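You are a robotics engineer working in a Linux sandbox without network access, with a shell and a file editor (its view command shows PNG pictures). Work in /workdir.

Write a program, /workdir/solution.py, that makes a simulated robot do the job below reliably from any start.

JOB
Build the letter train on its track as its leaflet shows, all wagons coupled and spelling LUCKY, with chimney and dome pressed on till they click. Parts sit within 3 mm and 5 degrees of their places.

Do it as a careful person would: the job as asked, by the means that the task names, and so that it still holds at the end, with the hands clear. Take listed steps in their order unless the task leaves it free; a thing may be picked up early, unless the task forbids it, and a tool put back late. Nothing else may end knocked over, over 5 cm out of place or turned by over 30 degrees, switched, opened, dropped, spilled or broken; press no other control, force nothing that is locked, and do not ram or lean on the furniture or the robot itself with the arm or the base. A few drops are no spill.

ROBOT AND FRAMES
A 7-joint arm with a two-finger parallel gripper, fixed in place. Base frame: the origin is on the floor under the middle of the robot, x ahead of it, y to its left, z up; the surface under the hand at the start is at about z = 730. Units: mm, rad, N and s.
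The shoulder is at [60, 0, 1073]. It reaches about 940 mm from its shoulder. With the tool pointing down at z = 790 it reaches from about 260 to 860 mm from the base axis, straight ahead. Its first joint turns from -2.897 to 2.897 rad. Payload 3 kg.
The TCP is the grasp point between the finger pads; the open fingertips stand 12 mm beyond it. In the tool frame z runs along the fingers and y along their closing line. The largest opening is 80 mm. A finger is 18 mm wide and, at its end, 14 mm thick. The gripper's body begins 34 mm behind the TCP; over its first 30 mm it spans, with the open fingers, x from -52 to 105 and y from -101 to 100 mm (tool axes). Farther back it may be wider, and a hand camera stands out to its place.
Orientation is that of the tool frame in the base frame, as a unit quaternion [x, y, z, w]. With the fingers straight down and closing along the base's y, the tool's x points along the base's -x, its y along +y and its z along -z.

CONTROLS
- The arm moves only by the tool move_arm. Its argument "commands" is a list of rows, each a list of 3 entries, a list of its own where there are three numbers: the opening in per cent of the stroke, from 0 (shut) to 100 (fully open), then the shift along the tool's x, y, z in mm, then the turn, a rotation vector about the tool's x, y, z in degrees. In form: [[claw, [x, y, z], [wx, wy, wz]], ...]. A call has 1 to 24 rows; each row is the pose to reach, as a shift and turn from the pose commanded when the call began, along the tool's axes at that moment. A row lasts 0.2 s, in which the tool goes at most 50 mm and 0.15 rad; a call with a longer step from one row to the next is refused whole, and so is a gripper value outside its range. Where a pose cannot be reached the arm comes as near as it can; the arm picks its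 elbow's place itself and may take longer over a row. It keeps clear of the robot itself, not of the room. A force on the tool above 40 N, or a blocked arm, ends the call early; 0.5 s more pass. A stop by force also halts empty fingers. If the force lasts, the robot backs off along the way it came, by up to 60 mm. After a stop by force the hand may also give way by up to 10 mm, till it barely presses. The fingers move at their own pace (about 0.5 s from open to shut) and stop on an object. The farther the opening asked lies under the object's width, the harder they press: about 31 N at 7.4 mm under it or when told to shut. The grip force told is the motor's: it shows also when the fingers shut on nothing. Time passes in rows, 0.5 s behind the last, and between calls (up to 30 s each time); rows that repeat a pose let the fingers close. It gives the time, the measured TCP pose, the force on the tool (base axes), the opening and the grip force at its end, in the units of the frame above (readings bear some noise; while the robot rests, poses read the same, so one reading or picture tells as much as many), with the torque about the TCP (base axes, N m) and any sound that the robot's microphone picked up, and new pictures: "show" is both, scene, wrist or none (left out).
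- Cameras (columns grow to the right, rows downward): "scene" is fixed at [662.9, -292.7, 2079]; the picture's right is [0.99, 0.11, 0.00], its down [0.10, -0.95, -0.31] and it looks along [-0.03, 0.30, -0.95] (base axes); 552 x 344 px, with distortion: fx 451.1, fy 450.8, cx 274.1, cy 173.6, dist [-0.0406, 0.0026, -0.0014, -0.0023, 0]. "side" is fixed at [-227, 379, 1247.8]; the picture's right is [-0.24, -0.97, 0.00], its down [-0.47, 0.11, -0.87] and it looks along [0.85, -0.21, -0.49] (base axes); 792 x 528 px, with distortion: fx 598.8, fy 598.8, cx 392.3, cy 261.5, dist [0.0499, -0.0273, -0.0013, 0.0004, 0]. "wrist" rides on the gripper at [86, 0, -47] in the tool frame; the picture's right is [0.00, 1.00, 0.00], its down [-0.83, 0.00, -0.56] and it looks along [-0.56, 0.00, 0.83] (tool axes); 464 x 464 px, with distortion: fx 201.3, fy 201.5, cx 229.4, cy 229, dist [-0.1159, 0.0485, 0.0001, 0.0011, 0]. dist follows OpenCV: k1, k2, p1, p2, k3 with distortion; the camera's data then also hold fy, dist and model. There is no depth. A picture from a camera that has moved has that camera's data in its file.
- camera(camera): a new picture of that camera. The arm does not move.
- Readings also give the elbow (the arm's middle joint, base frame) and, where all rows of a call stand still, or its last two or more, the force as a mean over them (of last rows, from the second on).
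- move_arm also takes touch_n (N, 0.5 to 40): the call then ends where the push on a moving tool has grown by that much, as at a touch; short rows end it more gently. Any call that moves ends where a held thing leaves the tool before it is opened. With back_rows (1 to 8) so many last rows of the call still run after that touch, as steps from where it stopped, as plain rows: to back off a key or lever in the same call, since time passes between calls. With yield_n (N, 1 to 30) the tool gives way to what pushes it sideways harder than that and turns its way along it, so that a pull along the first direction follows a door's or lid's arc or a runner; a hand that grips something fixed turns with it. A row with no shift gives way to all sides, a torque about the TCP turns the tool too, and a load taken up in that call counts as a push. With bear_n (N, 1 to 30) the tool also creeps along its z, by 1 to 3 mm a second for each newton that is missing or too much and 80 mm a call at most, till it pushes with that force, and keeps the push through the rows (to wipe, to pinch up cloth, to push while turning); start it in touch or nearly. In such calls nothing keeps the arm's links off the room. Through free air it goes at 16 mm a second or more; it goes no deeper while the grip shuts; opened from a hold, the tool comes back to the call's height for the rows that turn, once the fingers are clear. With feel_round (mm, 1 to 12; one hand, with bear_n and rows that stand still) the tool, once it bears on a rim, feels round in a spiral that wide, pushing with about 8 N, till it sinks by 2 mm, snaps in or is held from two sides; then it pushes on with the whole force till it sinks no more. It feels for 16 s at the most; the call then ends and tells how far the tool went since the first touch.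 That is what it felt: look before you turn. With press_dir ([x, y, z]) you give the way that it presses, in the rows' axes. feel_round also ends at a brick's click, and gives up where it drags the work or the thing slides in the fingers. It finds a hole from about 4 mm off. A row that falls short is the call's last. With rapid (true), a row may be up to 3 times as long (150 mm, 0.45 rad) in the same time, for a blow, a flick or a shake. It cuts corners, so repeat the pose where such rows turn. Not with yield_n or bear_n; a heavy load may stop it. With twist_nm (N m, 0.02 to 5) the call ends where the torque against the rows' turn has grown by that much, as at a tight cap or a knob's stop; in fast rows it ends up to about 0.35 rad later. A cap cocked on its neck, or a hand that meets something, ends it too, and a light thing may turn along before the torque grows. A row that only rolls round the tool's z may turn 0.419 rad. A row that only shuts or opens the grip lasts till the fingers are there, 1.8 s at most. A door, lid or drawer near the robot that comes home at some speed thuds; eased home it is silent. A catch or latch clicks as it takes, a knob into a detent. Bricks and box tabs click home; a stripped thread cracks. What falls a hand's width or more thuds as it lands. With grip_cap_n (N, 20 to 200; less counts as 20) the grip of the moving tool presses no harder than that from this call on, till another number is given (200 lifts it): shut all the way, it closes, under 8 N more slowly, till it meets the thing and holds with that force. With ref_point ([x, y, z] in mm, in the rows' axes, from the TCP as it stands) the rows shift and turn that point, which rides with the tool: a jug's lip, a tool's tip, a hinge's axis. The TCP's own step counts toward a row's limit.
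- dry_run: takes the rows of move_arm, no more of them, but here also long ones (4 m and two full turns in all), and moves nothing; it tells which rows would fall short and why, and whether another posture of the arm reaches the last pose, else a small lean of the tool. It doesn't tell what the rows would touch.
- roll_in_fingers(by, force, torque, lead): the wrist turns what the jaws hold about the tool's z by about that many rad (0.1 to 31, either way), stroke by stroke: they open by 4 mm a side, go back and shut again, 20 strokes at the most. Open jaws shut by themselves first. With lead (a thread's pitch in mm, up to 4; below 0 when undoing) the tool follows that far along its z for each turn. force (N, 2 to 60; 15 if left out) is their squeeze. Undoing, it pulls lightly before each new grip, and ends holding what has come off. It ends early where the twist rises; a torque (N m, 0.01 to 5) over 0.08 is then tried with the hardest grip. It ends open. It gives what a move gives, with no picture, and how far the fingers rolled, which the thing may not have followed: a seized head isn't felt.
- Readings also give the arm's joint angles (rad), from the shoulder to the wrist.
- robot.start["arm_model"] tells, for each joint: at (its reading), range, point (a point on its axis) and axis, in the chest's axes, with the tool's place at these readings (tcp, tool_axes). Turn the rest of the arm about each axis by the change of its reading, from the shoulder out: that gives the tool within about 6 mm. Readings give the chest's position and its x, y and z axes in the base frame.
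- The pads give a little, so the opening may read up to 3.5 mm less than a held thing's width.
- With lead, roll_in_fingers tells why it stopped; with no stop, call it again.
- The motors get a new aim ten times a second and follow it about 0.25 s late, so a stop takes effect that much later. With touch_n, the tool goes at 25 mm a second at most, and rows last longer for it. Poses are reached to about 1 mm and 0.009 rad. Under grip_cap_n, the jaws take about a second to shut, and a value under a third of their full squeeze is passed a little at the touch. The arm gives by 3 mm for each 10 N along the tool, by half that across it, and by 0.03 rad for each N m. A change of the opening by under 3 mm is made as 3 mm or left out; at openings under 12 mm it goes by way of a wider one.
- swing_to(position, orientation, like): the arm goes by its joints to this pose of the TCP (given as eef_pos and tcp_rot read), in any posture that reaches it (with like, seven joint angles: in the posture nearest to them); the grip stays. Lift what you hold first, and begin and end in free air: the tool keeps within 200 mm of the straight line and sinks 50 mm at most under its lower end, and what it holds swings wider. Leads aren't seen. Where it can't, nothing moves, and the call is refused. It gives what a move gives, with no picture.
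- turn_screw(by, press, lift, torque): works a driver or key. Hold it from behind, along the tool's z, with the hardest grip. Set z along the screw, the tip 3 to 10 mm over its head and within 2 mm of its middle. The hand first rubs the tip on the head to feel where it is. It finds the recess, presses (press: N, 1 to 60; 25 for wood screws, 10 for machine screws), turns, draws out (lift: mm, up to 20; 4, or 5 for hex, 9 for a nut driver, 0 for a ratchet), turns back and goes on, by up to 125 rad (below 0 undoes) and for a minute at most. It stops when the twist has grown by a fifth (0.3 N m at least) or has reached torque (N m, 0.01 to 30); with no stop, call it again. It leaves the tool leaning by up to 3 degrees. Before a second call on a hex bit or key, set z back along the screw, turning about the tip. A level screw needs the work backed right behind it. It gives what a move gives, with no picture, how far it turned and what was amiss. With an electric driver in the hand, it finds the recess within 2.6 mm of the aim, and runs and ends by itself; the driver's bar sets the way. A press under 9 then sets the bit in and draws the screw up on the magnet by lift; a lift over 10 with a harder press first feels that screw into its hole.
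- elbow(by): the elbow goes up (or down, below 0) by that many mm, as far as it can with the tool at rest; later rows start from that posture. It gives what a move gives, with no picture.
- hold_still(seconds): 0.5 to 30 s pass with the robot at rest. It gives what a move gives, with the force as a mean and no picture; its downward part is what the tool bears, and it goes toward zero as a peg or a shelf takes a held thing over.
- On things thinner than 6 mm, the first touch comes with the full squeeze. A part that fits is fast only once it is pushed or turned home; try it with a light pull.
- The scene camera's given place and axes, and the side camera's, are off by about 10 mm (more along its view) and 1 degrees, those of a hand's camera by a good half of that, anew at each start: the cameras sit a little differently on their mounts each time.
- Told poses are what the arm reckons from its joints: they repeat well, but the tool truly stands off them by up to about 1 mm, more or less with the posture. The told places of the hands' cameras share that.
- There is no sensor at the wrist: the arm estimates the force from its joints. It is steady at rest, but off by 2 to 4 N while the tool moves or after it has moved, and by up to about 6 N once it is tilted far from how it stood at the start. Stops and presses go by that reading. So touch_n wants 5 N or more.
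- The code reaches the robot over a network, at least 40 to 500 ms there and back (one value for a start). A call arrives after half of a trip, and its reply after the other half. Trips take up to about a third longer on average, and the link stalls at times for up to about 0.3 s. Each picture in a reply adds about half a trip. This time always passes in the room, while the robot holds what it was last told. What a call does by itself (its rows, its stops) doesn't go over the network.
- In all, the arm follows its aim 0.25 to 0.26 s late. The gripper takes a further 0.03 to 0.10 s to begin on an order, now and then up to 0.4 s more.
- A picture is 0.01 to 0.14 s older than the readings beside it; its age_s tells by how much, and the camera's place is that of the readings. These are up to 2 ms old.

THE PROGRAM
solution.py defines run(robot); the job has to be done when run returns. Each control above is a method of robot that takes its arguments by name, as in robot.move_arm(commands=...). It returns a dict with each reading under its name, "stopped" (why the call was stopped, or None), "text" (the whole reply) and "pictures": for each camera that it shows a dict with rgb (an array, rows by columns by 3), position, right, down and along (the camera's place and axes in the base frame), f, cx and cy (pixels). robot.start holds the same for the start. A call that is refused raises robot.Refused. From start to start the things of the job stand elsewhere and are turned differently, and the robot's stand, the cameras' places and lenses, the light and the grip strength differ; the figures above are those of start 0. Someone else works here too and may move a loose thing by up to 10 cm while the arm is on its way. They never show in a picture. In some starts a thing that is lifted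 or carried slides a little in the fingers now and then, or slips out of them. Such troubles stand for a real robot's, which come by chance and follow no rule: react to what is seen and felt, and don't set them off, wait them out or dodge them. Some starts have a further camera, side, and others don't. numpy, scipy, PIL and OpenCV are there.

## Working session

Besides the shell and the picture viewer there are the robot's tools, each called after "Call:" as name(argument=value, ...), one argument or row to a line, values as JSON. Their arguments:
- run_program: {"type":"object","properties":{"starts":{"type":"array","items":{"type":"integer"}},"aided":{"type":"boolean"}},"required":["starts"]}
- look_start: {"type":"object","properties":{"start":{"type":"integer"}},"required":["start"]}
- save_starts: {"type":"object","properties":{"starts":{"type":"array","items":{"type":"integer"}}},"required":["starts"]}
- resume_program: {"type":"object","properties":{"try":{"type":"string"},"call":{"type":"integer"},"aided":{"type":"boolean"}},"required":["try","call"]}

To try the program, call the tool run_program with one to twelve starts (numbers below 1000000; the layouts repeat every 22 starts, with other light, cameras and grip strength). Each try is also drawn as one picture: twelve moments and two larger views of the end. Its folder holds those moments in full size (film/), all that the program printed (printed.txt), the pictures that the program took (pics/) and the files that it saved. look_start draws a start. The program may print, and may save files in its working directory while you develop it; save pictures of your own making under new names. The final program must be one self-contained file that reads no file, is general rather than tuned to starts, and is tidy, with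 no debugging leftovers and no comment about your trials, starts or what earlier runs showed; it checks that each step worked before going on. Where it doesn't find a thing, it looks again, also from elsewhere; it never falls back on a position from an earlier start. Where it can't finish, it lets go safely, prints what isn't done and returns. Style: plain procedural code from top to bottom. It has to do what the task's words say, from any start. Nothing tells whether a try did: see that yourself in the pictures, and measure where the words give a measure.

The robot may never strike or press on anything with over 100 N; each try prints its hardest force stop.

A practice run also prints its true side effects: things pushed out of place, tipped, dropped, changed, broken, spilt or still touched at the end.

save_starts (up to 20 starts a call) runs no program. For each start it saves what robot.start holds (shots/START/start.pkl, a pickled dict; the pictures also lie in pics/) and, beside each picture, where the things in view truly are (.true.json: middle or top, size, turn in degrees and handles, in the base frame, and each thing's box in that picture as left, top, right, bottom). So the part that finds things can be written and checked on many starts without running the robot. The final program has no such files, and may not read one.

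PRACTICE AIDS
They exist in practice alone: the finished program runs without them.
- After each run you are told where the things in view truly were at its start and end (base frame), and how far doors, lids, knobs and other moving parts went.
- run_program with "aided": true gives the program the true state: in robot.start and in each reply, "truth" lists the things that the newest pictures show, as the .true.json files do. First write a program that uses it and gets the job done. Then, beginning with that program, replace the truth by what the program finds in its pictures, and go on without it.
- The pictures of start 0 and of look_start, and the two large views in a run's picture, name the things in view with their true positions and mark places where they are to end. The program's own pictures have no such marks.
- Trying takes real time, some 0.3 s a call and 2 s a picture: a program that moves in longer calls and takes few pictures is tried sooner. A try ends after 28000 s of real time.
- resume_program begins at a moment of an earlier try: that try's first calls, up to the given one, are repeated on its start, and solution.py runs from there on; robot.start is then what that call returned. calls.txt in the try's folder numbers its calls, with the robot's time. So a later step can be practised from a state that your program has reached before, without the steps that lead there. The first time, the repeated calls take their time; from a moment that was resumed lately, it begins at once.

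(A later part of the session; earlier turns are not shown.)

```bash
cd /workdir; cat src/g_work.py src/i_job.py
```

```text
# ---------------------------------------------------------------- picking and placing

def standoff(model, grip):
    """How far the tool must draw back from a grip till the fingertips are clear of the part."""
    return 24 - apply(inverse(grip), model.corners)[:, 2].min()


def held_merit(fit):
    """How well a fit explains a close picture, in which gloss makes the paint a poor guide."""
    return fit.gain + 15 * max(fit.paint, 0)


def slid_fit(cell, view, firm):
    """The best fit of the held part among the ways in which it can have slid and swung between the pads."""
    part, model, others = cell.held, cell.held.model, placed(cell, cell.held)
    evidence = gather_evidence([view], model, others, middle_of(part))

    def slid(pose, steps):
        x, z, pitch = steps.T
        return cell.tool @ frame(np.c_[x, 0 * x, z], turn(Y, pitch)) @ inverse(cell.tool) @ pose

    def best(poses):
        return max((best_fit(model, [pose], [view], others, evidence, firm=firm) for pose in poses), key=held_merit)

    fallen = slid(part.pose, np.arange(2, 31, 2)[:, None] * (-cell.tool[2, 0], -cell.tool[2, 2], 0))
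    swung = slid(part.pose, grid([0], [0], np.arange(-26, 27, 4)))
    poses = slid(part.pose, grid(np.arange(-18, 19, 3), np.arange(-6, 28, 3), np.arange(-60, 61, 10)))
    fit = best([cell.tool @ cell.in_hand, *fallen, *swung,
                *distinct(model, poses[np.argsort(-rate(model, poses, evidence))[:200]], 10)])
    random = np.random.default_rng(0)
    for _ in range(3):
        if fit.edges < .65:
            fit = best([fit.pose, *slid(fit.pose, random.normal(size=(10, 3)) * (4, 4, 8))])
    return fit


def see_in_hand(cell, view):
    """Finds how the held part sits between the fingers; False if the picture doesn't show it there.

    One picture tells little along its line of sight, so the part is taken to be as gripped unless it has clearly slid.
    """
    part, lever = cell.held, adjoint(cell.gripped)
    firm, loose = (lever.T @ stiffness(*errors) @ lever for errors in (((.8, .8, .8), (1, 1.5, 1)), ((4, .8, 4), (3, 12, 3))))
    sight = unit(part.model.middle - apply(inverse(cell.gripped) @ cell.lens, np.zeros(3)))
    depth = np.r_[sight, np.cross(part.model.middle, sight)] / .08
    part.pose = cell.tool @ cell.gripped
    kept, slid = refit(cell, part, [view], firm + np.outer(depth, depth)), slid_fit(cell, view, loose)
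    change = apply(inverse(part.pose) @ slid.pose, part.model.middle) - part.model.middle
    just_deeper = length(np.cross(change, sight)) < 1.2 and length(change) < 5 and gap(part.pose, slid.pose)[1] < 4
    fit = kept if kept and (just_deeper or held_merit(slid) < held_merit(kept) + 40 + max(kept.gain, 0) / 4) else slid
    seen = is_sound(slid) or is_sound(fit) or fit is kept and fit.edges > .42
    if seen:
        cell.in_hand = inverse(cell.tool) @ fit.pose
        cell.gripped = cell.gripped if fit is kept else cell.in_hand
    part.pose = cell.tool @ cell.in_hand
    return seen


def grasp(cell, part, plan):
    """Grips a part as planned. False if that didn't work."""
    grip, tool = plan.grip.poses[0], plan.pick.tools
    back = frame(-Z * standoff(part.model, grip))
    set_opening(cell, float(plan.pick.openings))
    if not travel(cell, tool @ back, plan.pick.joints):
        cell.shunned.append(tool)
        return False
    before = part.pose
    if not update(cell, part, [take_view(cell)], stiffness(1, 1)) or gap(before, part.pose)[0] > 5:
        return False
    tool = part.pose @ inverse(before) @ tool
    settle(cell, tool @ back, -back[:3, 3], .5, -tool[:3, 2])
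    arrived = glide(cell, tool, 4, touch_n=8)
    if arrived:
        for opening in np.arange(cell.opening, max(plan.grip.widths[0], 12), -4) if plan.pick.twists else ():
            set_opening(cell, float(opening))
        set_opening(cell, 0)
    if not arrived or abs(cell.width - plan.grip.widths[0]) > (2.5 if plan.pick.twists else 5):
        cell.shunned.append(tool)
        set_opening(cell, float(plan.pick.openings))
        glide(cell, tool @ back, 10)
        return False
    cell.in_hand = inverse(cell.tool) @ tool @ inverse(grip)
    cell.in_hand[1, 3] = inverse(grip)[1, 3]
    cell.held, cell.gripped = part, cell.in_hand
    return True


def let_go(cell, opening):
    """Opens the fingers and draws them back from the part."""
    back = standoff(cell.held.model, inverse(cell.in_hand))
    cell.held = None
    set_opening(cell, float(opening))
    glide(cell, cell.tool @ frame(-Z * back), 8)


def ring_miss(pose, ahead):
    """The way from the ring of a wagon in that pose to the pin of the vehicle ahead, in the wagon's frame."""
    return (apply(inverse(pose) @ ahead.pose, (ahead.model.high[0] - 4.8, 0, 0)) + 37 * X) * (1, 1, 0)


def aim_at(place):
    """The pose that a part is to take; a wagon's ring has to meet the pin of the vehicle ahead."""
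    pose, ahead = place.base.pose @ place.offset, place.asked.ahead
    miss = ring_miss(pose, ahead) if ahead else np.zeros(3)
    return pose @ frame(miss - np.clip(miss, (-.5, -.2, 0), (.5, .2, 0)))


def holds_fast(cell, view):
    """Whether the held part shows in the picture much as it did before."""
    before = cell.in_hand
    return see_in_hand(cell, view) and gap(before, cell.in_hand)[0] < 4 and gap(before, cell.in_hand)[1] < 8


def see_place(cell, place, view):
    """Corrects the poses of what a part is to sit on and couple to. False if one of them isn't there."""
    if place.base.model.paint != BOARD:
        follow_track(cell, [view])
    for guide in filter(None, (place.base, place.asked.ahead)):
        fit = refit(cell, guide, [view], hold_of(guide))
        if guide.seat and fit and fit.shown > .3 and not is_sound(fit):
            follow_vehicle(cell, vehicle_of(guide), [view])
            fit = refit(cell, guide, [view], hold_of(guide))
        if is_sound(fit):
            guide.pose = fit.pose
        elif is_belied(fit) and guide.model.paint != BOARD:
            return False
    return True


def lower_onto(cell, place):
    """Carries the held part over its place, lines it up by sight and lowers it. True once it is down.

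    Where it lands on a rim, it is raised and tried a little to one side.
    """
    part = cell.held
    hover = shifted(aim_at(place) @ inverse(cell.in_hand), Z * (place.entry + 14))
    if not travel(cell, shifted(hover, Z * 14), place.joints) or not holds_fast(cell, take_view(cell)):
        return False
    glide(cell, hover, 7)
    across = unit(cell.tool[:3, 1] * (1, 1, 0))
    for along, aside in ((0, 0), (0, 0), (1.4, 0), (-1.4, 0), (0, 1.2), (0, -1.2), (2.8, 0), (-2.8, 0)):
        view = take_view(cell)
        if cell.held is not part or not holds_fast(cell, view):
            return False
        if not see_place(cell, place, view):
            break
        goal = aim_at(place)
        tool = shifted(goal, along * np.cross(Z, across) + aside * across) @ inverse(cell.in_hand)
        settle(cell, shifted(tool, Z * (place.entry + 3)), cell.in_hand[:3, 3], .3)
        glide(cell, shifted(tool, Z * -.6), 1.5, touch_n=7)
        if cell.held is not part:
            return False
        if part.pose[2, 3] - goal[2, 3] < (2 if place.entry else 4):
            return True
        glide(cell, shifted(tool, Z * (place.entry + 10)), 5)
    cell.upset |= place.asked is part.seat
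    return False


def draw_up(cell):
    """Rolls the vehicle that the held part is, or is plugged into, to its own place along the track."""
    part, start, home = cell.held, cell.held.pose, home_of(cell.held)
    along, vehicle = home[:3, 0], vehicle_of(part)
    for _ in range(5):
        miss = (home - part.pose)[:3, 3] @ along
        if abs(miss) > .7:
            glide(cell, shifted(cell.tool, np.clip(miss, -1.5, 1.5) * along + .2 * Z), 1, touch_n=7)
        if cell.held is None:
            return
    for other in [vehicle] + riders_of(cell, vehicle):
        if other is not part:
            other.pose = shifted(other.pose, along * ((part.pose - start)[:3, 3] @ along))


def set_down_anywhere(cell):
    """Lowers the held part onto the nearest roomy spot of a board, just as it is held, and lets go."""
    part = cell.held
    spots = np.vstack([apply(board.pose, grid(np.arange(-110, 111, 20), (-45, -15, 15), [BOARD_TOP]))
                       for board in placed(cell) if board.model.paint == BOARD])
    crowding = sum(map_heights(cell, part.model.radius + margin)[map_cells(spots)] - spots[:, 2] for margin in (6, 16, 30))
    tools = shifted(cell.tool, spots - middle_of(part))
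    tools[:, 2, 3] += 20 - headroom(map_heights(cell, 5), tools, carried_points(cell))
    joints, strain = solve_joints(cell.arm, tools)
    costs = strain + crowding / 5 + length(spots - middle_of(part)) / 200
    if np.isfinite(costs.min()):
        travel(cell, tools[costs.argmin()], joints[costs.argmin()])
    if cell.held:
        room = headroom(map_heights(cell, 2), cell.tool[None], carried_points(cell))[0]
        glide(cell, shifted(cell.tool, -Z * max(room + 1, 0)), 2, touch_n=6)
    if cell.held:
        let_go(cell, min(cell.width + 14, 80))


def move_part(cell, part, plan, maps):
    """Carries out a plan's first move. Gives the place at which the part was set down, or None."""
    if not grasp(cell, part, plan):
        return None
    glide(cell, shifted(cell.tool, Z * 25), 5)
    grip = plan.grip
    for _ in range(3):
        if cell.held is None or not see_in_hand(cell, take_view(cell)):
            break
        distance, angle = gap(inverse(cell.in_hand), grip.poses[0])
        if distance > 2 or angle > 5:
            grip = some(grip, [0])
            grip.poses, grip.widths = inverse(cell.in_hand)[None], np.array([cell.width])
            grip.openings = np.minimum(grip.openings + max(cell.width - plan.grip.widths[0], 0), 80)
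        place = None if cell.upset else choose_place(cell, part, plan, grip, maps)
        if place is None:
            parkings = parking_places(cell, part)
            place = choose_place(cell, part, Bag(places=parkings, remaining=[-p.entry / 4 for p in parkings]), grip, maps)
        if place is None:
            break
        if lower_onto(cell, place):
            if place.asked is part.seat and not part.model.round:
                draw_up(cell)
            if cell.held:
                let_go(cell, grip.openings[0])
            return place.asked
    if cell.held:
        set_down_anywhere(cell)


def put_aside(cell, part, keep_off=None):
    """Puts a part out of the way, on one of the boards."""
    for _ in range(3):
        if (part.pose is not None or look_for(cell, part)) and examine(cell, part):
            maps = map_room(cell, [part])
            plan = plan_move(cell, part, None, maps, keep_off)
            if plan and move_part(cell, part, plan, maps):
                examine(cell, part, True)
                return


def plan_press(cell, part):
    """How the fingertips are set on a part to press it down its peg, or None.

    Where the hand has to lean, the tips' low edge goes over the peg: a push on the rim would jam the part.
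    The chimney stands ahead of the wheels, so its click can toss the engine's rear. It is therefore pressed
    with one finger, while the other hovers just over the roof.
    """
    bearing, lean, spin = grid(np.arange(0, 360, 15), (0, 8, 16, 24, 36), (0, 180)).T
    rotations, guards = turn(Z, bearing) @ turn(Y, 180 - lean) @ turn(Z, spin), 0 * lean
    if part.name == "chimney":
        aside, side = grid(np.arange(-36, 37, 4), (1, -1)).T
        guarding = home_of(part)[:3, :3] @ turn(Y, -1.5) @ turn(X, aside) @ turn(Y, 180) @ turn(Z, 90 * side)
        rotations, guards, lean = np.vstack([rotations, guarding]), np.r_[guards, side], np.r_[lean, np.abs(aside)]
    openings = 50 * np.abs(guards)
    tips = 12 * Z - 6.5 * np.sign(rotations[:, 2, :1].round(2)) * X - 33 * guards[:, None] * Y
    tools = frame(apply(part.pose, part.model.high * Z), rotations) @ frame(-tips)
    joints, strain = solve_joints(cell.arm, tools)
    costs = strain + lean / 6 + .1 * length(joints - cell.joints) + 2 * failures_near(cell, tools) - 5 * np.abs(guards)
    costs[hand_room(cell, map_heights(cell, 4, [part]), tools, openings) < 4 - 3 * np.abs(guards)] = np.inf
    if np.isfinite(costs.min()):
        return some(Bag(tool=tools, tip=tips, opening=openings, joints=joints), costs.argmin())


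def press_home(cell, part):
    """Presses a part down its peg, till it clicks or the push is as hard as it may be."""
    press = plan_press(cell, part)
    if press is None:
        return
    tool = press.tool
    set_opening(cell, float(press.opening))
    if not travel(cell, shifted(tool, Z * 25), press.joints):
        return
    settle(cell, shifted(tool, Z * 7), press.tip, .5)
    idle = np.array(cell.reply["contact_force"])
    glide(cell, shifted(tool, Z * -7), 2, touch_n=5)
    for _ in range(20):
        push = cell.reply["contact_force"] - idle
        if cell.clicked or cell.reply["stopped"] and push[2] > 20 or push[2] > 34 or cell.tool[2, 3] < tool[2, 3] - 8:
            break
        glide(cell, shifted(cell.tool, push * (.25, .25, 0) - 2.5 * Z), 4)
    if not cell.clicked:
        cell.shunned.append(tool)
    for _ in range(2):
        glide(cell, shifted(tool, Z * 25), 8)


# ---------------------------------------------------------------- the job

def roll_of(vehicle):
    """How far a vehicle stands behind its place on the track."""
    return apply(inverse(home_of(vehicle)), vehicle.pose[:3, 3])[0]


def sits(part, distance, degrees):
    """Whether a part is that near its seat, and coupled. A vehicle may have rolled a little, as it is trued up later."""
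    seat = part.seat
    relative = inverse(seat.base.pose @ seat.offset) @ part.pose
    if vehicle_of(part) is part:
        relative[0, 3] -= np.clip(roll_of(part), -5, 5)
    angle = gap(relative @ part.model.twins, np.eye(4))[1].min()
    if part.model.round:
        angle = np.degrees(np.arccos(min(relative[2, 2], 1))) / 3
    coupled = not seat.ahead or length(ring_miss(part.pose, seat.ahead)) < distance + 3
    return length(relative[:3, 3]) < distance and angle < degrees and coupled


def take_easiest(cell, wagon):
    """The wagons are alike: lets this one stand for the loose one that is easiest to bring to its seat."""
    def cost(other):
        pick, onward = direct_costs(cell, other, wagon.seat, map_room(cell, [other]))
        return min((pick.costs + other.model.grips.costs + onward).min(), 30 - 10 * np.isfinite(pick.costs).any())

    loose = [other for other in named(cell, "wagon") if other.pose is not None and not other.seated]
    easiest = min(loose, key=cost, default=wagon)
    (wagon.pose, wagon.last_seen), (easiest.pose, easiest.last_seen) = (easiest.pose, easiest.last_seen), (wagon.pose, wagon.last_seen)


def fit_part(cell, part):
    """Brings a part to its seat and makes sure that it sits. False if the tries fail, or what it sits on has moved."""
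    seat, place, presses, stuck, tries = part.seat, None, 0, 0, 0
    cell.upset, cell.clicked = False, part.latched
    if part.name == "wagon" and (part.pose is None or not sits(part, 20, 180)):
        take_easiest(cell, part)
    for _ in range(14):
        if cell.upset or stuck == 4 or part.pose is None and not look_for(cell, part):
            break
        views = examine(cell, part, place is seat)
        if not views:
            continue
        if sits(part, 20, 180):
            follow_track(cell, views)
            if seat.base.seat:
                follow_vehicle(cell, vehicle_of(part), views)
            update(cell, seat.base, views, hold_of(seat.base))
        part.latched = part.model.round and cell.clicked and sits(part, 5.5, 180)
        part.seated = part.latched if part.model.round else sits(part, 2.2, 3.5)
        if part.seated:
            break
        if part.model.round and sits(part, 5.5, 4) and presses < 3:
            press_home(cell, part)
            presses += 1
        elif tries == 2:
            break
        else:
            maps = map_room(cell, [part])
            plan = plan_move(cell, part, seat, maps)
            others = blockers(cell, part, plan) if plan is None or plan.cost > 22 else []
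            for other in others:
                put_aside(cell, other, middle_of(part))
            if plan and not others:
                cell.clicked, presses = False, 0
                place = move_part(cell, part, plan, maps)
                tries += place is seat
            else:
                stuck += 1
    return part.seated


def still_sits(cell, part, views):
    """Whether a seated part is still on its seat; where the views leave a doubt, close pictures decide."""
    for closer in (False, True, True):
        views = inspect(cell, middle_of(part), 105 + part.model.radius, 3) if closer else views
        if vehicle_of(part) is part:
            follow_vehicle(cell, part, views)
        fit = refit(cell, part, views)
        if is_sound(fit):
            part.pose = fit.pose
            if sits(part, 2.7, 4.5):
                return True
    return fit is None or fit.edges > .25 and not is_sound(fit) and not is_belied(fit)


def review(cell, track, steps):
    """Looks the train over. What no longer sits is marked, and what rests on it or hangs behind it is taken off.

    What carries a part that has clicked on can't be taken apart, and is left as it is.
    """
    find_track(cell, track)
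    views = [view for x in (-180, -40, 80, 190) for view in inspect(cell, apply(track.pose, (x, 0, 60)), 180, 2)]
    resting = []
    for part in steps:
        if part.seated and not all(other.seated for other in (part.seat.base, part.seat.ahead) if other and other.seat):
            part.seated = False
            resting.append(part)
        elif part.seated and not part.latched:
            part.askew = not still_sits(cell, part, views)
            part.seated = not part.askew or any(rider.latched for rider in riders_of(cell, part))
    for part in reversed(resting):
        put_aside(cell, part)


def true_up(cell, vehicles):
    """Where the train has rolled from its place, draws it back by one of its letters. False if there is no need or no way.

    The play in each coupling lets the other vehicles follow only to within 0.7 mm of their neighbours.
    """
    errors = np.abs([roll_of(vehicle) for vehicle in vehicles])
    numbers = np.arange(len(vehicles))
    left = np.minimum(errors, .5 + .7 * np.abs(numbers - numbers[:, None])).max(1)
    for number in sorted(numbers[1:], key=lambda number: (left[number], -errors[number])):
        letter = riders_of(cell, vehicles[number])[0]
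        if errors.max() > 1.6 and errors[number] > .8:
            plan = plan_move(cell, letter, letter.seat, map_room(cell, [letter]))
            if plan and not plan.pick.twists and grasp(cell, letter, plan):
                draw_up(cell)
                if cell.held:
                    let_go(cell, plan.grip.openings[0])
                return True
    return False


def complete(cell, track, steps):
    """Fits the parts that don't sit yet and looks the train over, for as long as that brings it on. True if it is whole."""
    reached = []
    while len(steps) not in reached and reached.count(max(reached, default=0)) < 4 and len(reached) < 12:
        for part in steps:
            if not part.seated and not fit_part(cell, part):
                break
        review(cell, track, steps)
        for _ in range(3):
            if not all(part.seated for part in steps) or not true_up(cell, steps[:6]):
                break
            review(cell, track, steps)
        reached.append(sum(part.seated for part in steps))
    return len(steps) in reached


def build(cell, steps):
    """Goes through the steps, with the track drawn within reach for as long as it takes."""
    track = named(cell, "track")[0]
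    home = track.pose
    move_track(cell, track, home @ frame(needed_shift(cell, track)))
    whole = complete(cell, track, steps)
    if gap(home, track.pose)[0] > 45:
        move_track(cell, track, home)
        if whole:
            complete(cell, track, steps)
    for vehicle in steps[:6]:
        vehicle.askew |= vehicle.seated and abs(roll_of(vehicle)) > 3
    if gap(home, track.pose)[0] > 49:
        print("Not done: the track is not back in its place.")


def list_steps(cell):
    """The parts in the leaflet's order. Each is given its seat: what it sits on, where, and how far it is lowered in."""
    def one(name):
        return named(cell, name)[0]

    def step(part, base, x, z, entry, ahead=None):
        part.seat = make_place(base, frame((x, 0, z)), entry, ahead, proud=3.5 * part.model.round)
        return part

    track, chassis, boiler = one("track"), one("chassis"), one("boiler")
    wagons = sorted(named(cell, "wagon"),
                    key=lambda wagon: 999 if wagon.pose is None else apply(inverse(track.pose), middle_of(wagon))[0])
    return [step(chassis, track, -180.7, 17.9, 4),
            *(step(wagon, track, -83.7 + 74 * number, 17.9, 8, ahead)
              for number, (ahead, wagon) in enumerate(zip([chassis] + wagons, wagons))),
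            step(boiler, chassis, -20, 27.7, 10), step(one("cab"), chassis, 31, 27.7, 10),
            step(one("roof"), one("cab"), 0, 51.7, 8),
            step(one("chimney"), boiler, -18.2, 37.5, 5), step(one("dome"), boiler, 10.7, 37.5, 5),
            *(step(one(name), wagon, 0, 27.7, 10) for name, wagon in zip("LUCKY", wagons))]


def set_up(robot):
    models = make_models()
    names = ["track", "engine board", "letter board", "leaflet", "chassis", "cab", "L", "boiler", "K",
             *["wagon"] * 5, "Y", "C", "dome", "U", "roof", "chimney"]
    things = [Bag(name=name, model=models[name], pose=None, last_seen=None, doubtful=False,
                  seat=None, seated=False, latched=False, askew=False) for name in names]
    cell = Bag(robot=robot, arm=make_arm(robot.start), hand=make_hand(), models=models, things=things, table=TABLE,
               held=None, in_hand=None, gripped=None, opening=80, shunned=[], upset=False, clicked=False,
               mount=np.eye(4), white=np.zeros(2))
    note(cell, robot.start)
    cell.lens = inverse(cell.tool) @ make_view(robot.start["pictures"]["wrist"]).told
    return cell


def run(robot):
    cell = set_up(robot)
    try:
        if survey(cell):
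            build(cell, list_steps(cell))
        else:
            print("The track, the boards or the leaflet could not be found.")
    except robot.Refused as refusal:
        print("The robot refused a move:", refusal)
        if cell.held:
            set_down_anywhere(cell)
    glide(cell, shifted(cell.tool, Z * max(TABLE + 230 - cell.tool[2, 3], 1)))
    undone = [part.name for part in parts_of(cell) if part.askew or not part.seated]
    print("Not done: " + ", ".join(undone) if undone else "The train is built.")
```

```bash
cd /workdir; sed -n 280,305p runs/028_start231/calls.txt | cut -c1-250; python dev/pv.py /workdir/runs/028_start231 88 89 90 91 92 93 94 -o
```

```text
280 612.0 s move_arm
281 612.1 s camera
282 617.1 s move_arm
283 617.2 s camera
284 623.8 s move_arm
285 629.3 s move_arm
286 632.0 s move_arm
287 632.1 s camera
288 633.8 s move_arm
289 635.4 s move_arm
290 637.4 s move_arm
291 638.4 s move_arm
292 639.4 s move_arm
293 640.2 s move_arm
294 641.2 s move_arm
295 642.2 s move_arm
296 643.2 s move_arm
297 644.2 s move_arm
298 645.1 s move_arm
299 646.1 s move_arm
300 646.9 s move_arm
301 647.7 s move_arm
302 648.7 s move_arm
303 649.9 s move_arm
304 651.1 s move_arm
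305 652.2 s move_arm
```

View /tmp/v.png

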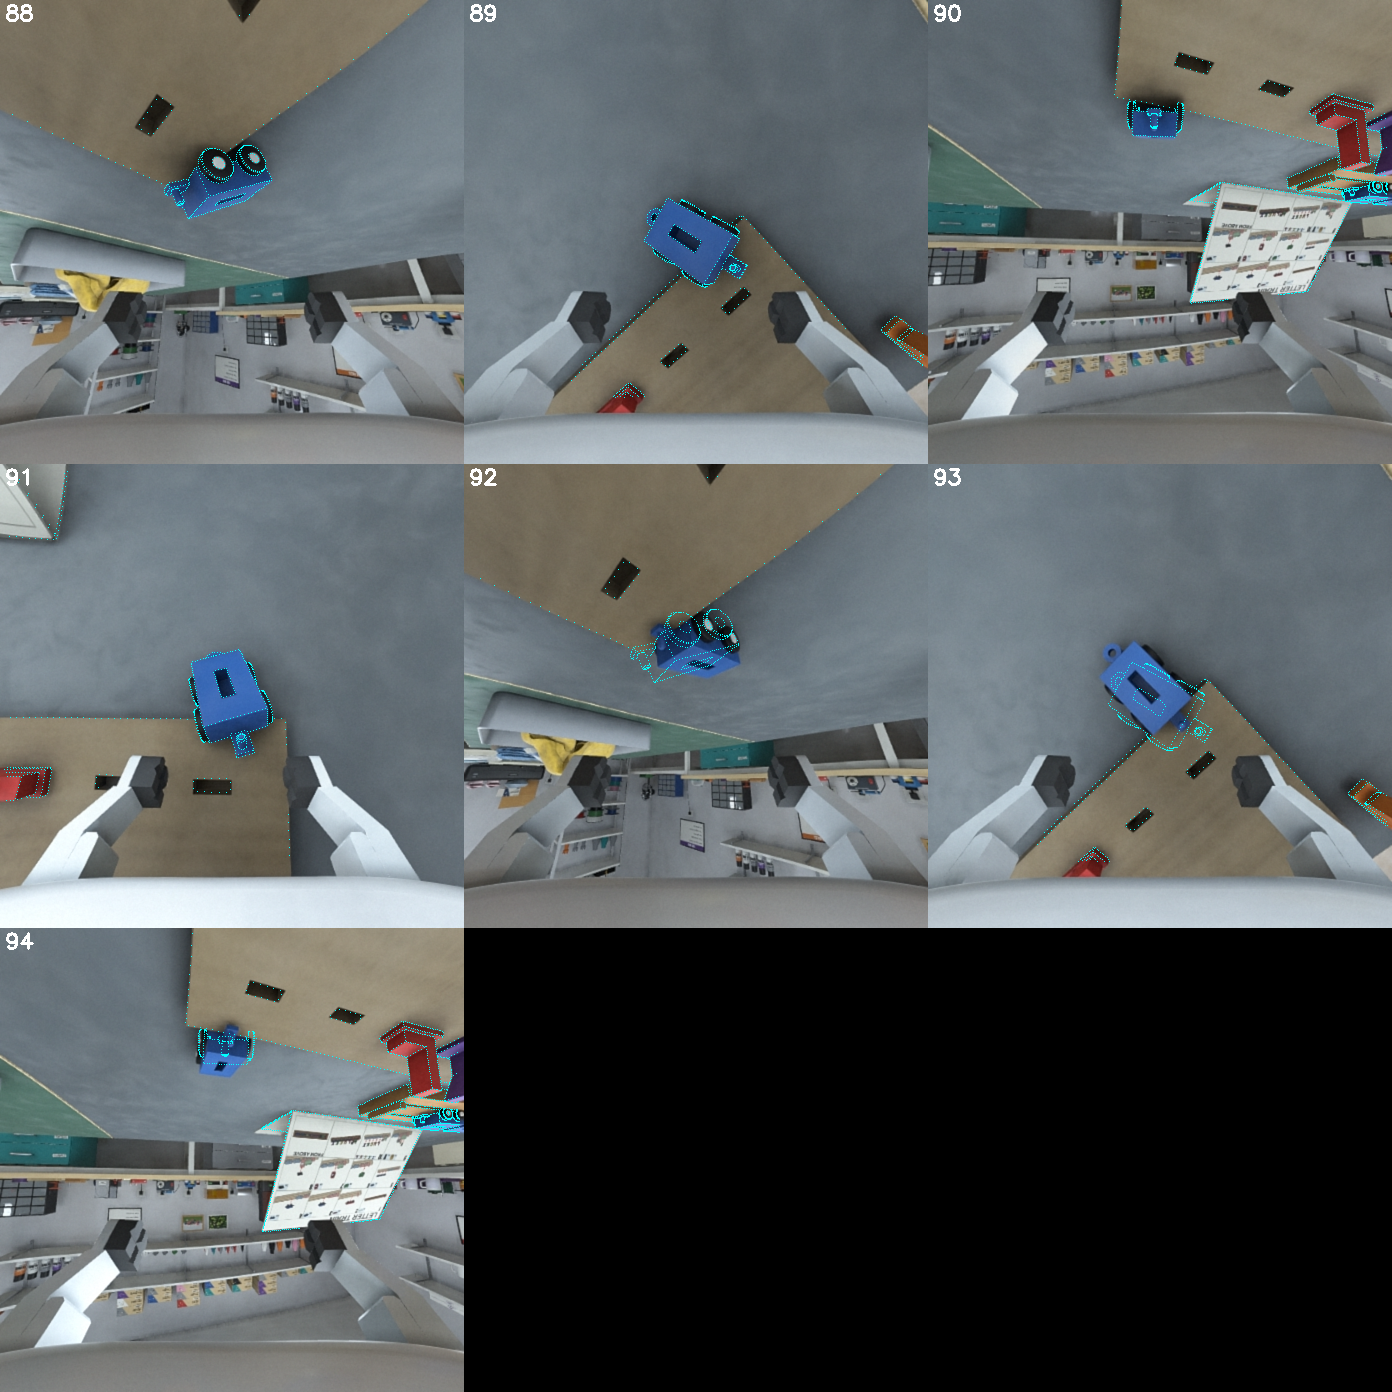

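```bash
cd /workdir; grep -n "wagon\|def vehicle\|def wheel\|def pin" -A0 src/b_models.py; sed -n '/def make_models/,/return/p' src/b_models.py | head -80; cat dev/st.py; grep -n "" runs/026_start143/log.txt | sed -n '/plan wagon cost [67]/,+75p' | head -120 | cut -c1-190
```

```text
207:        "wagon": assemble("blue", running_gear(28, (-15, 15)) + [
def make_models():
    def bar(x0, x1, z0, z1):
        return [(x0, z0), (x1, z0), (x1, z1), (x0, z1)]
from common import *
import glob
def load(run,call=10**9):
    d='/workdir/runs/'+run;s=int(run.split('start')[1])%22
    c=pickle.load(open(d+'/cell.pkl','rb'));sh=[x for x in pickle.load(open(d+'/shots.pkl','rb')) if x['call']<=call][-1]
    st=pickle.load(open(f'/workdir/shots/{s}/start.pkl','rb'))
    cell=Bag(things=[Bag(name=n,model=M[n],pose=p,seated=False,last_seen=None,doubtful=False,latched=False,seat=None) for n,p in sh['things']],held=None,table=TABLE,arm=make_arm(st),hand=make_hand(),bench=c['bench'],shunned=[],models=M,clicked=False,lens=c['lens'],mount=sh['mount'],white=c['white'],opening=80);note(cell,st)
    cell.tool=sh['tool'];cell.joints=solve_joints(cell.arm,cell.tool[None])[0][0]
    tr=cell.things[0]
    W=named(cell,'wagon');on=[w for w in W if w.pose is not None and abs(apply(inverse(tr.pose),w.pose[:3,3])[1])<5]
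    on.sort(key=lambda w:apply(inverse(tr.pose),w.pose[:3,3])[0]);P=[w.pose for w in on]+[w.pose for w in W if not any(w is o for o in on)]
    steps=list_steps(cell)
    for w,p in zip(steps[1:6],P): w.pose=p
    for p in steps:
        p.seated=p.pose is not None and (p.seat.base.seat is None or p.seat.base.seated) and gap(p.pose,home_of(p))[0]<6
    return cell,steps
231:  plan wagon cost 78.8 y[0. 1. 0.] z[-0.97  0.   -0.26] at[43.1  0.  19.2] w10.0 o58 tw-16 lean 44 q[ 0.07  1.4  -0.02  0.71  0.97  0.65  1.75] places 217 2.6s
232:  place None
233:  blockers ['C']
234:  put_aside #271
235:    examine C #271
236:      refit C pic78x3 m343 p0.99 s0.93 e0.73 [-0.12  0.01  0.17] [ 0.1 -0.  -0.2]
237:     -> True [848.5 134.4 768.3] up [0. 0. 1.] [-0.12  0.01  0.17] [ 0.1 -0.  -0.2]
238:    plan C cost 11.9 y[-1.  0.  0.] z[ 0.    0.5  -0.87] at[ 0.  -9.3 49.4] w38.0 o47 tw0 lean 30 q[ 0.13  1.    0.03  1.36  0.71  0.44 -1.24] places 292 4.1s
239:    pick #278
240:      refit C pic79x1 m326 p0.84 s0.96 e0.79 [0.22 0.17 0.03] [ 1.  -0.1  1.1]
241:      settle 2 [ 0.56 -0.01 -0.17] 0.38
242:      #284 t562 move_arm z796.2 F[ 0.5 -1.8  0.1] w47.0  
243:     -> True width 37.4 for 38.0
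244:      refit C pic80x1 m266 p0.92 s0.95 e0.62 [ 0.09 -0.09 -0.02] [-0.3  0.4 -0.4]
245:      refit C pic80x1 m286 p0.97 s0.96 e0.65 [ 0.14 -0.1  -0.38] [-2.8  0.3 -1. ]
246:    in hand True [ 2.08  0.25 -1.03] [-0.2 -2.8 -1. ]
247:    place engine board [-95. -65.  26.] up[-0. -1. -0.] lean 59 q[ 1.39  0.93 -0.02  1.57 -0.79  1.44 -0.55]
248:    lower #287
249:        refit C pic81x1 m320 p1.00 s1.05 e0.68 [-0.66 -0.52  0.07] [-1.3 -0.   0.3]
250:        refit C pic81x1 m329 p1.00 s1.05 e0.71 [-0.69 -1.05  0.27] [-1.3  0.1  0.5]
251:      in hand True [ 0.71 -0.6  -0.04] [ 0.2 -1.3  0.2]
252:      refit engine board pic81x1 m4891 p0.86 s0.93 e0.77 [-0.29 -0.07  0.34] [-0.1 -0.   0. ]
253:      settle 5 [0.25 0.39 0.4 ] 0.12
254:      #296 t584 move_arm z766.2 F[ 0.8 -0.6  1.1] w37.4  
255:     -> True [-0.15 -0.59  0.43] [-0.3 -0.  -0.2]
256:    let_go #296
257:    examine C #298
258:      refit C pic84x3 m376 p1.00 s1.18 e0.68 [ 0.81  0.26 -0.16] [ 0.7 -0.9  0.3]
259:     -> True [326.8 497.6 755.1] up [-0.   -1.   -0.04] [ 0.81  0.26 -0.16] [ 0.7 -0.9  0.3]
260:  examine wagon #306
261:    refit wagon pic87x3 m392 p0.96 s0.79 e0.68 [ 0.09 -0.13 -0.4 ] [-0.2  0.1 -0. ]
262:   -> True [948.  120.8 750.7] up [ 0.5  -0.04  0.86] [ 0.09 -0.13 -0.4 ] [-0.2  0.1 -0. ]
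263:  plan wagon cost 78.8 y[0. 1. 0.] z[-0.97  0.   -0.26] at[43.1  0.  19.2] w10.0 o58 tw-16 lean 44 q[ 0.07  1.4  -0.02  0.71  0.98  0.65  1.75] places 217 2.3s
264:  plan wagon cost 78.8 y[0. 1. 0.] z[-0.97  0.   -0.26] at[43.1  0.  19.2] w10.0 o58 tw-16 lean 44 q[ 0.07  1.4  -0.02  0.71  0.98  0.65  1.75] places 217 2.9s
265:  blockers []
266:  pick #314
267:    refit wagon pic88x1 m502 p0.94 s0.99 e0.80 [-0.2  -0.06 -0.23] [-0.3  0.3  0. ]
268:    settle 3 [-0.38  0.07 -0.17] 0.41
269:    #322 t645 move_arm z778.0 F[-0.1 -1.6 -1.2] w58.0  
270:   -> True width 8.8 for 10.0
271:    refit wagon pic89x1 m151 p0.78 s0.83 e0.24 [ 0.3  -0.76 -0.06] [-3.4 -0.9  0. ]
272:    refit wagon pic89x1 m177 p0.78 s0.82 e0.31 [ 2.42 -0.86 -1.45] [-3.7 -4.7 -0.2]
273:  in hand True [-10.37  -1.15  -6.31] [-0.7  9.8 -1. ]
274:  place None
275:  place None
276:  set_down_anywhere #336
277:    #338 t667 move_arm z803.7 F[ 1.6 -0.7 -1. ] w8.8  
278:    let_go #338
279:  examine wagon #340
280:    refit wagon pic92x3 m-78 p0.18 s0.74 e0.13 [-0.27 -0.06  0.1 ] [-0.9 -0.2 -0.2]
281:   -> True [849.   75.  760.2] up [0.   0.01 1.  ] [-11.14   4.65 -10.27] [ 6.2 39.6  3.2]
282:  plan wagon cost 6.3 y[ 0. -1.  0.] z[ 0.  0. -1.] at[-2.   0.  24.9] w45.4 o54 tw0 lean 0 q[ 0.1   1.28 -0.    0.78 -0.01  1.08 -0.77] places 1 0.2s
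283:  pick #348
284:    refit wagon pic93x1 m469 p0.93 s0.97 e0.75 [-0.6   0.01 -0.23] [-0.4  0.1 -0.2]
285:    settle 1 [0.29 0.24 0.63] 0.41
286:    #353 t693 move_arm z771.0 F[ 0.1 -0.2 -1.5] w54.0  
287:   -> True width 45.4 for 45.4
288:    refit wagon pic94x1 m350 p0.94 s0.82 e0.68 [-0.02  0.25  0.06] [ 0.  -0.1 -0.1]
289:    refit wagon pic94x1 m350 p0.94 s0.82 e0.68 [-0.01  0.25  0.07] [ 0.  -0.1 -0.1]
290:  in hand True [0.05 0.24 0.06] [-0.  -0.1 -0.1]
291:  place track [212.  -0.  18.] up[-0. -0.  1.] lean 0 q[ 0.53  1.36 -0.    0.63 -0.    1.15 -1.86]
292:  lower #356
293:      refit wagon pic95x1 m243 p0.87 s0.47 e0.68 [ 0.16 -0.18 -0.64] [0.  0.8 0. ]
294:      refit wagon pic95x1 m282 p0.89 s0.47 e0.77 [-0.55 -0.11 -1.16] [ 0.2  1.7 -0. ]
295:    in hand True [-0.28 -0.42 -1.16] [-0.1  1.8  0.1]
296:    refit track pic95x1 m1106 p0.45 s0.21 e0.66 [-0.3  -0.19 -0.12] [ 0.  0. -0.]
297:    refit wagon pic95x1 m42 p0.00 s0.00 e0.97 [-0.66 -0.09 -0.06] [-0.   0.3  0.3]
298:    settle 5 [-0.07  0.63  0.33] 0.16
299:    #365 t713 move_arm z773.2 F[-0.1 -0.1  1.2] w45.4  
300:   -> True [ 0.23  0.05 -0.07] [0.  0.1 0. ]
301:  drawn 0.2 0.2
302:  let_go #365
303:  examine wagon #367
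304:    refit wagon pic98x3 m454 p0.89 s0.94 e0.76 [ 1.13 -0.11 -0.07] [-0.1  0.2 -0.1]
305:   -> True [748.5 405.2 761.2] up [-0. -0.  1.] [ 1.13 -0.11 -0.07] [-0.1  0.2 -0.1]
306:  refit track pic98x3 m1436 p0.59 s0.27 e0.82 [0.4  0.19 0.09] [-0.  0.  0.]
```

```bash
cd /workdir; cat src/d_arm.py
```

```text
# ---------------------------------------------------------------- the arm and the room it has

MAP_CORNER, MAP_CELL, MAP_SIZE = np.array([-1000., -1200.]), 1.25, 1920


def make_arm(start):
    model = start["arm_model"]
    chest = frame(start["chest position"], np.array(start["chest axes"]).T)
    points = apply(chest, model["point"])
    tool = chest @ frame(model["tcp"], Rotation.from_matrix(np.array(model["tool_axes"]).T).as_matrix())
    return Bag(at=np.array(model["at"]), limits=np.array(model["range"]).T, points=points, tool=tool,
               axes=unit(np.array(model["axis"]) @ chest[:3, :3].T), shoulder=points[0])


def forward(arm, joints):
    """For rows of joint angles: the tool's poses, how each joint would move it, and the wrist's centre."""
    link, points, axes = frame(np.zeros((len(joints), 3))), [], []
    for point, axis, change in zip(arm.points, arm.axes, (joints - arm.at).T):
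        points.append(apply(link, point))
        axes.append(link[:, :3, :3] @ axis)
        swing = rotation_of(change[:, None] * axis)
        link = link @ frame(point - swing @ point, swing)
    tools, points, axes = link @ arm.tool, np.stack(points, 1), np.stack(axes, 1)
    return tools, np.concatenate([np.cross(axes, tools[:, None, :3, 3] - points) / 300, axes], 2), points[:, 5]


def converge(arm, goals, joints):
    """Joint angles for a stack of tool poses, found from a guess; and a strain that is inf where there are none."""
    low, high = arm.limits
    damping = np.diag([1e-4, 1e-4, .1, 1e-4, .005, 1e-4, 1e-4])
    for _ in range(20):
        tools, rates, _ = forward(arm, joints)
        miss = np.c_[(goals[:, :3, 3] - tools[:, :3, 3]) / 300,
                     vector_of(goals[:, :3, :3] @ np.swapaxes(tools[:, :3, :3], 1, 2))]
        step = np.linalg.solve(rates @ np.swapaxes(rates, 1, 2) + damping, rates @ miss[..., None])[..., 0]
        joints = joints + step / np.maximum(np.abs(step).max(1, keepdims=True) / .5, 1)
        joints[:, 3] = np.maximum(joints[:, 3], .62)
    joints[:, 6] = (joints[:, 6] - low[6]) % (2 * np.pi) + low[6]
    spare = np.minimum(joints - low, high - joints).min(1)
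    strain = (4 * np.maximum(1 - joints[:, 3], 0) + 4 * np.maximum(.4 - spare, 0) + 1.5 * np.abs(joints[:, 2])
              + np.interp(np.abs(joints[:, 4]), (0, 2, 2.9), (0, .6, 5)) + 2 * np.maximum(.3 - np.abs(joints[:, 5]), 0))
    return joints, np.where((length(miss) < .003) & (spare > .1), strain, np.inf)


def solve_joints(arm, goals):
    """Elbow-up joint angles for a stack of tool poses, and their strain."""
    wrists = goals[:, :3, 3] - 207 * goals[:, :3, 2] - arm.shoulder
    bearing = np.arctan2(wrists[:, 1], wrists[:, 0])
    local = rotation_of(-bearing[:, None] * Z) @ goals[:, :3, :3]
    spin = np.arctan2(local[:, 1, 0] + local[:, 0, 1], local[:, 1, 1] - local[:, 0, 0])
    roll = np.arctan2(local[:, 1, 2], -local[:, :, 2] @ unit((1, 0, .55)))
    guess = np.tile([0, .4, 0, 1.7, 0, 1.04, 0], (len(goals), 1))
    guess[:, 0], guess[:, 6] = bearing, spin
    joints, strain = converge(arm, goals, guess)
    again = np.flatnonzero((strain > 1) & (goals[:, 2, 2] > -.94))
    guess[:, 4], guess[:, 5], guess[:, 6] = roll, .6, spin - .8 * roll
    other, other_strain = converge(arm, goals[again], guess[again])
    better = other_strain < strain[again]
    joints[again[better]], strain[again[better]] = other[better], other_strain[better]
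    return joints, strain


def hand_solids(opening, margin=0.0):
    """Both fingers and the gripper's body in the tool frame."""
    solids = []
    for side in (-1, 1):
        def section(inner, outer, half, z):
            return rect(-half - margin, half + margin, side * (opening / 2 + inner - margin),
                        side * (opening / 2 + outer + margin), z)
        solids += [loft([section(0, 14, 9, 12), section(0, 14, 9, -6)]),
                   loft([section(5, 15, 9, -6), section(12, 27, 10.5, -24)]),
                   loft([section(5, 27, 10.5, -24), section(5, 27, 10.5, -34)])]
    return solids + [box(-19 - margin, 19 + margin, -103 - margin, 103 + margin, -130, -34 + margin)]


def make_hand():
    """Points on one finger, and on all that rides above the fingers."""
    z, across, deep = grid((12, 9, 5, 1, -3, -6, -10, -15, -20, -24, -34), np.linspace(-1, 1, 5), np.linspace(0, 1, 4)).T
    half, inner, outer = (np.interp(z, (-24, -7, -6), sizes) for sizes in ((10.5, 9, 9), (12, 5, 0), (27, 15, 14)))
    finger = np.c_[across * half, inner + deep * (outer - inner), z]
    body = join("pale", hand_solids(0, 3)[6:] + [
        box(-56, -20, -20, 20, -88, -40), box(20, 70, -12, 12, -105, -60), box(68, 110, -22, 22, -90, -34),
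        lathe((0, 0, 0), Z, [(-290, 55), (-100, 50)])])
    near, far = sample_skin(body, 7).points, sample_skin(body, 18).points
    return Bag(finger=finger, body=np.vstack([near[near[:, 2] > -62], far[far[:, 2] <= -62]]))


def hand_points(cell, opening):
    finger = cell.hand.finger + Y * opening / 2
    return np.vstack([finger, finger * (1, -1, 1), cell.hand.body])


def map_cells(points):
    cells = np.clip(((points[..., :2] - MAP_CORNER) / MAP_CELL).astype(int), 0, MAP_SIZE - 1)
    return cells[..., 0], cells[..., 1]


def map_heights(cell, margin, without=()):
    """The height of whatever stands within margin of each place."""
    heights = np.full((MAP_SIZE, MAP_SIZE), cell.table, np.float32)
    for thing in cell.things:
        if thing.pose is not None and thing is not cell.held and not any(thing is other for other in without):
            points = apply(thing.pose, thing.model.skin.points)
            np.maximum.at(heights, map_cells(points), points[:, 2].astype(np.float32))
    cv2.circle(heights, [int(index) for index in map_cells(cell.arm.shoulder)[::-1]], int(150 / MAP_CELL), 1300, -1)
    size = 2 * round(margin / MAP_CELL) + 1
    return cv2.dilate(heights, cv2.getStructuringElement(cv2.MORPH_ELLIPSE, (size, size)))


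def headroom(heights, poses, points):
    """How far the lowest of the points stays above the map, for each of a stack of poses."""
    rooms = [np.zeros(0)]
    for first in range(0, len(poses), 200):
        moved = apply(poses[first:first + 200], points)
        rooms.append((moved[..., 2] - heights[map_cells(moved)]).min(1))
    return np.concatenate(rooms)


def lose(thing):
    thing.last_seen, thing.pose, thing.seated = apply(thing.pose, thing.model.middle), None, False


def note(cell, reply):
    cell.reply, cell.joints, cell.width = reply, np.array(reply["joint angles"]), reply["width"]
    cell.tool = frame(reply["eef_pos"], Rotation.from_quat(reply["tcp_rot"]).as_matrix())
    cell.clicked |= any(sound in reply["text"] for sound in ("snap", "click"))
    if cell.held and cell.width < 4:
        lose(cell.held)
        cell.held = None
    if cell.held:
        cell.held.pose = cell.tool @ cell.in_hand


def follow(cell, poses, **options):
    """Moves the tool through the poses, one to a row. False if the move was cut short."""
    origin, held = cell.tool, cell.held
    for first in range(0, len(poses), 24):
        stretch = np.array(poses[first:first + 24])
        rows = [[cell.opening * 1.25, step[:3].tolist(), np.degrees(step[3:]).tolist()]
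                for step in untwist(inverse(origin) @ stretch)]
        note(cell, cell.robot.move_arm(commands=rows, **options))
        origin = stretch[-1]
        if cell.reply["stopped"] or cell.held is not held or gap(origin, cell.tool)[0] > 12:
            return False
    return True


def line(start, end, stride):
    """Poses at even steps on the straight way from start to end."""
    distance, angle = gap(start, end)
    count = int(max(distance / stride, angle / min(stride, 7))) + 1
    shares = np.arange(1, count + 1)[:, None] / count
    swing = vector_of(start[:3, :3].T @ end[:3, :3])
    return frame(start[:3, 3] + shares * (end[:3, 3] - start[:3, 3]), start[:3, :3] @ rotation_of(shares * swing))


def glide(cell, goal, stride=20, **options):
    return follow(cell, line(cell.tool, goal, stride), **options)


def set_opening(cell, opening):
    if opening != cell.opening:
        cell.opening = opening
        follow(cell, [cell.tool])


def open_wide(cell):
    """Opens the fingers fully, after rising clear of all that they would sweep."""
    if cell.opening != 80:
        swept = np.vstack([hand_points(cell, opening) for opening in np.linspace(cell.width, 80, 4)])
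        lack = 6 - headroom(map_heights(cell, 6), cell.tool[None], swept)[0]
        if lack > 0:
            glide(cell, shifted(cell.tool, Z * lack), 10)
        set_opening(cell, 80)


def thin_out(poses, stride):
    """As few of the closely spaced poses as rows of that length allow."""
    kept = [poses[0]]
    for pose, following in zip(poses[1:], poses[2:]):
        distance, angle = gap(kept[-1], following)
        if distance > stride or angle > stride / 5.6:
            kept.append(pose)
    return kept[1:] + [poses[-1]]


def carried_points(cell):
    """Points on the hand and on what it holds, in the tool frame."""
    load = [apply(cell.in_hand, cell.held.model.probes.points)] if cell.held else []
    return np.vstack([hand_points(cell, cell.width)] + load)


def route(cell, goal, joints):
    """Poses from here to goal: straight up, across as low as there is room, and straight down.

    A load is carried more slowly, with room to slide, well within reach and well in from the table's near edge.
    """
    heights, points = map_heights(cell, 9), carried_points(cell)
    stride, room = (30, 20) if cell.held else (42, 9)
    shares = np.linspace(0, 1, 16 + int(np.abs(joints - cell.joints) @ (70, 70, 70, 55, 35, 35, 30)))[:, None]
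    way = forward(cell.arm, cell.joints + shares * (joints - cell.joints))[0]
    misses = untwist(inverse(way[[0, -1]]) @ (cell.tool, goal))
    way = way @ twist(misses[0] + shares * (misses[1] - misses[0]))
    inward = (cell.arm.shoulder - way[:, :3, 3]) * (1, 1, 0)
    ways = [shifted(way, bow * unit(inward) * np.sin(np.pi * shares)) for bow in (0, 50, 110)]
    for way in ways if cell.held else ():
        ramp = np.minimum(shares, 1 - shares) * (gap(cell.tool, goal)[0] + 4 * gap(cell.tool, goal)[1]) * 1.5
        spare = 770 - length((way[:, :3, 3] - cell.arm.shoulder)[:, :2])[:, None]
        exposed = -180 - apply(inverse(cell.bench), way[:, :3, 3])[:, 1:2]
        way[:, :3, 3] += np.clip(-spare, 0, ramp) * unit(inward)
        way[:, :3, 3] += np.clip(np.minimum(exposed, spare), 0, ramp) * cell.bench[:3, 1]
    needs = [way[:, 2, 3] + room - headroom(heights, way, points) for way in ways]
    best = np.argmin([need.max() + 20 * bow for bow, need in enumerate(needs)])
    across, short = ways[best], needs[best] > way[:, 2, 3]
    if not short.any():
        return thin_out(across, stride) + [goal]
    across[:, 2, 3] = np.maximum(across[:, 2, 3], needs[best][short].max())
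    return [*line(cell.tool, across[0], 30), across[0], *thin_out(across, stride), across[-1], *line(across[-1], goal, 30), goal]


def turn_joints(cell, joints):
    """Takes the arm to these joint angles, in short swings. False if the robot finds no way."""
    for way in np.linspace(cell.joints, joints, 2 + int(np.abs(joints - cell.joints)[:4].max() / .8))[1:]:
        pose = forward(cell.arm, way[None])[0][0]
        try:
            note(cell, cell.robot.swing_to(position=pose[:3, 3].tolist(), like=way.tolist(),
                                           orientation=Rotation.from_matrix(pose[:3, :3]).as_quat().tolist()))
        except cell.robot.Refused:
            return False
    return True


def swing(cell, goal, joints):
    """Goes high up, and by the joints to above goal, so that the arm takes about that posture.

    If the forearm is caught behind the post on the robot's stand, it is raised and brought round on the inside.
    """
    glide(cell, shifted(cell.tool, Z * max(TABLE + 260 - cell.tool[2, 3], 1)))
    above = shifted(goal, Z * max(TABLE + 260 - goal[2, 3], 1))
    (end,), (strain,) = converge(cell.arm, above[None], joints[None])
    if np.isfinite(strain) and not turn_joints(cell, end) and cell.joints[1] < -.3 and not cell.held:
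        pivot = frame(cell.arm.shoulder)
        follow(cell, pivot @ frame(rotation=turn(Z, np.arange(3, 22, 3))) @ inverse(pivot) @ cell.tool)
        raised = np.r_[cell.joints[:3], 1.1, cell.joints[4:]]
        for way in (raised, np.r_[.6, -.6, 0, 1.3, 0, end[5:]], np.r_[.6, end[1:]], end):
            turn_joints(cell, way)


def travel(cell, goal, joints):
    """Takes the tool to goal, by way of a swing where the arm's posture is in the way. True if it gets there."""
    held = cell.held
    for attempt in range(2):
        if attempt or cell.joints[1] < 0:
            swing(cell, goal, joints)
        follow(cell, route(cell, goal, joints))
        if cell.held is not held or length(cell.reply["contact_force"]) > 20:
            return False
        if gap(cell.tool, goal)[0] < 5 and gap(cell.tool, goal)[1] < 2:
            return True
    return False


def settle(cell, goal, point, within, away=Z):
    """Brings a point that rides with the tool to within that distance of where goal puts it.

    The joints stick a little, so each correction comes in by the same small loop.
    """
    aside = unit(np.cross(Z, goal[:3, 3] - cell.arm.shoulder))
    loop = [shifted(goal, by * away + out * aside) for by, out in ((9, 2), (9, 2), (7, 0), (3.5, 0), (0, 0))]
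    for _ in range(5):
        follow(cell, loop)
        if length(np.cross(apply(cell.tool, point) - apply(goal, point), away)) < within and gap(cell.tool, goal)[1] < .8:
            break
```

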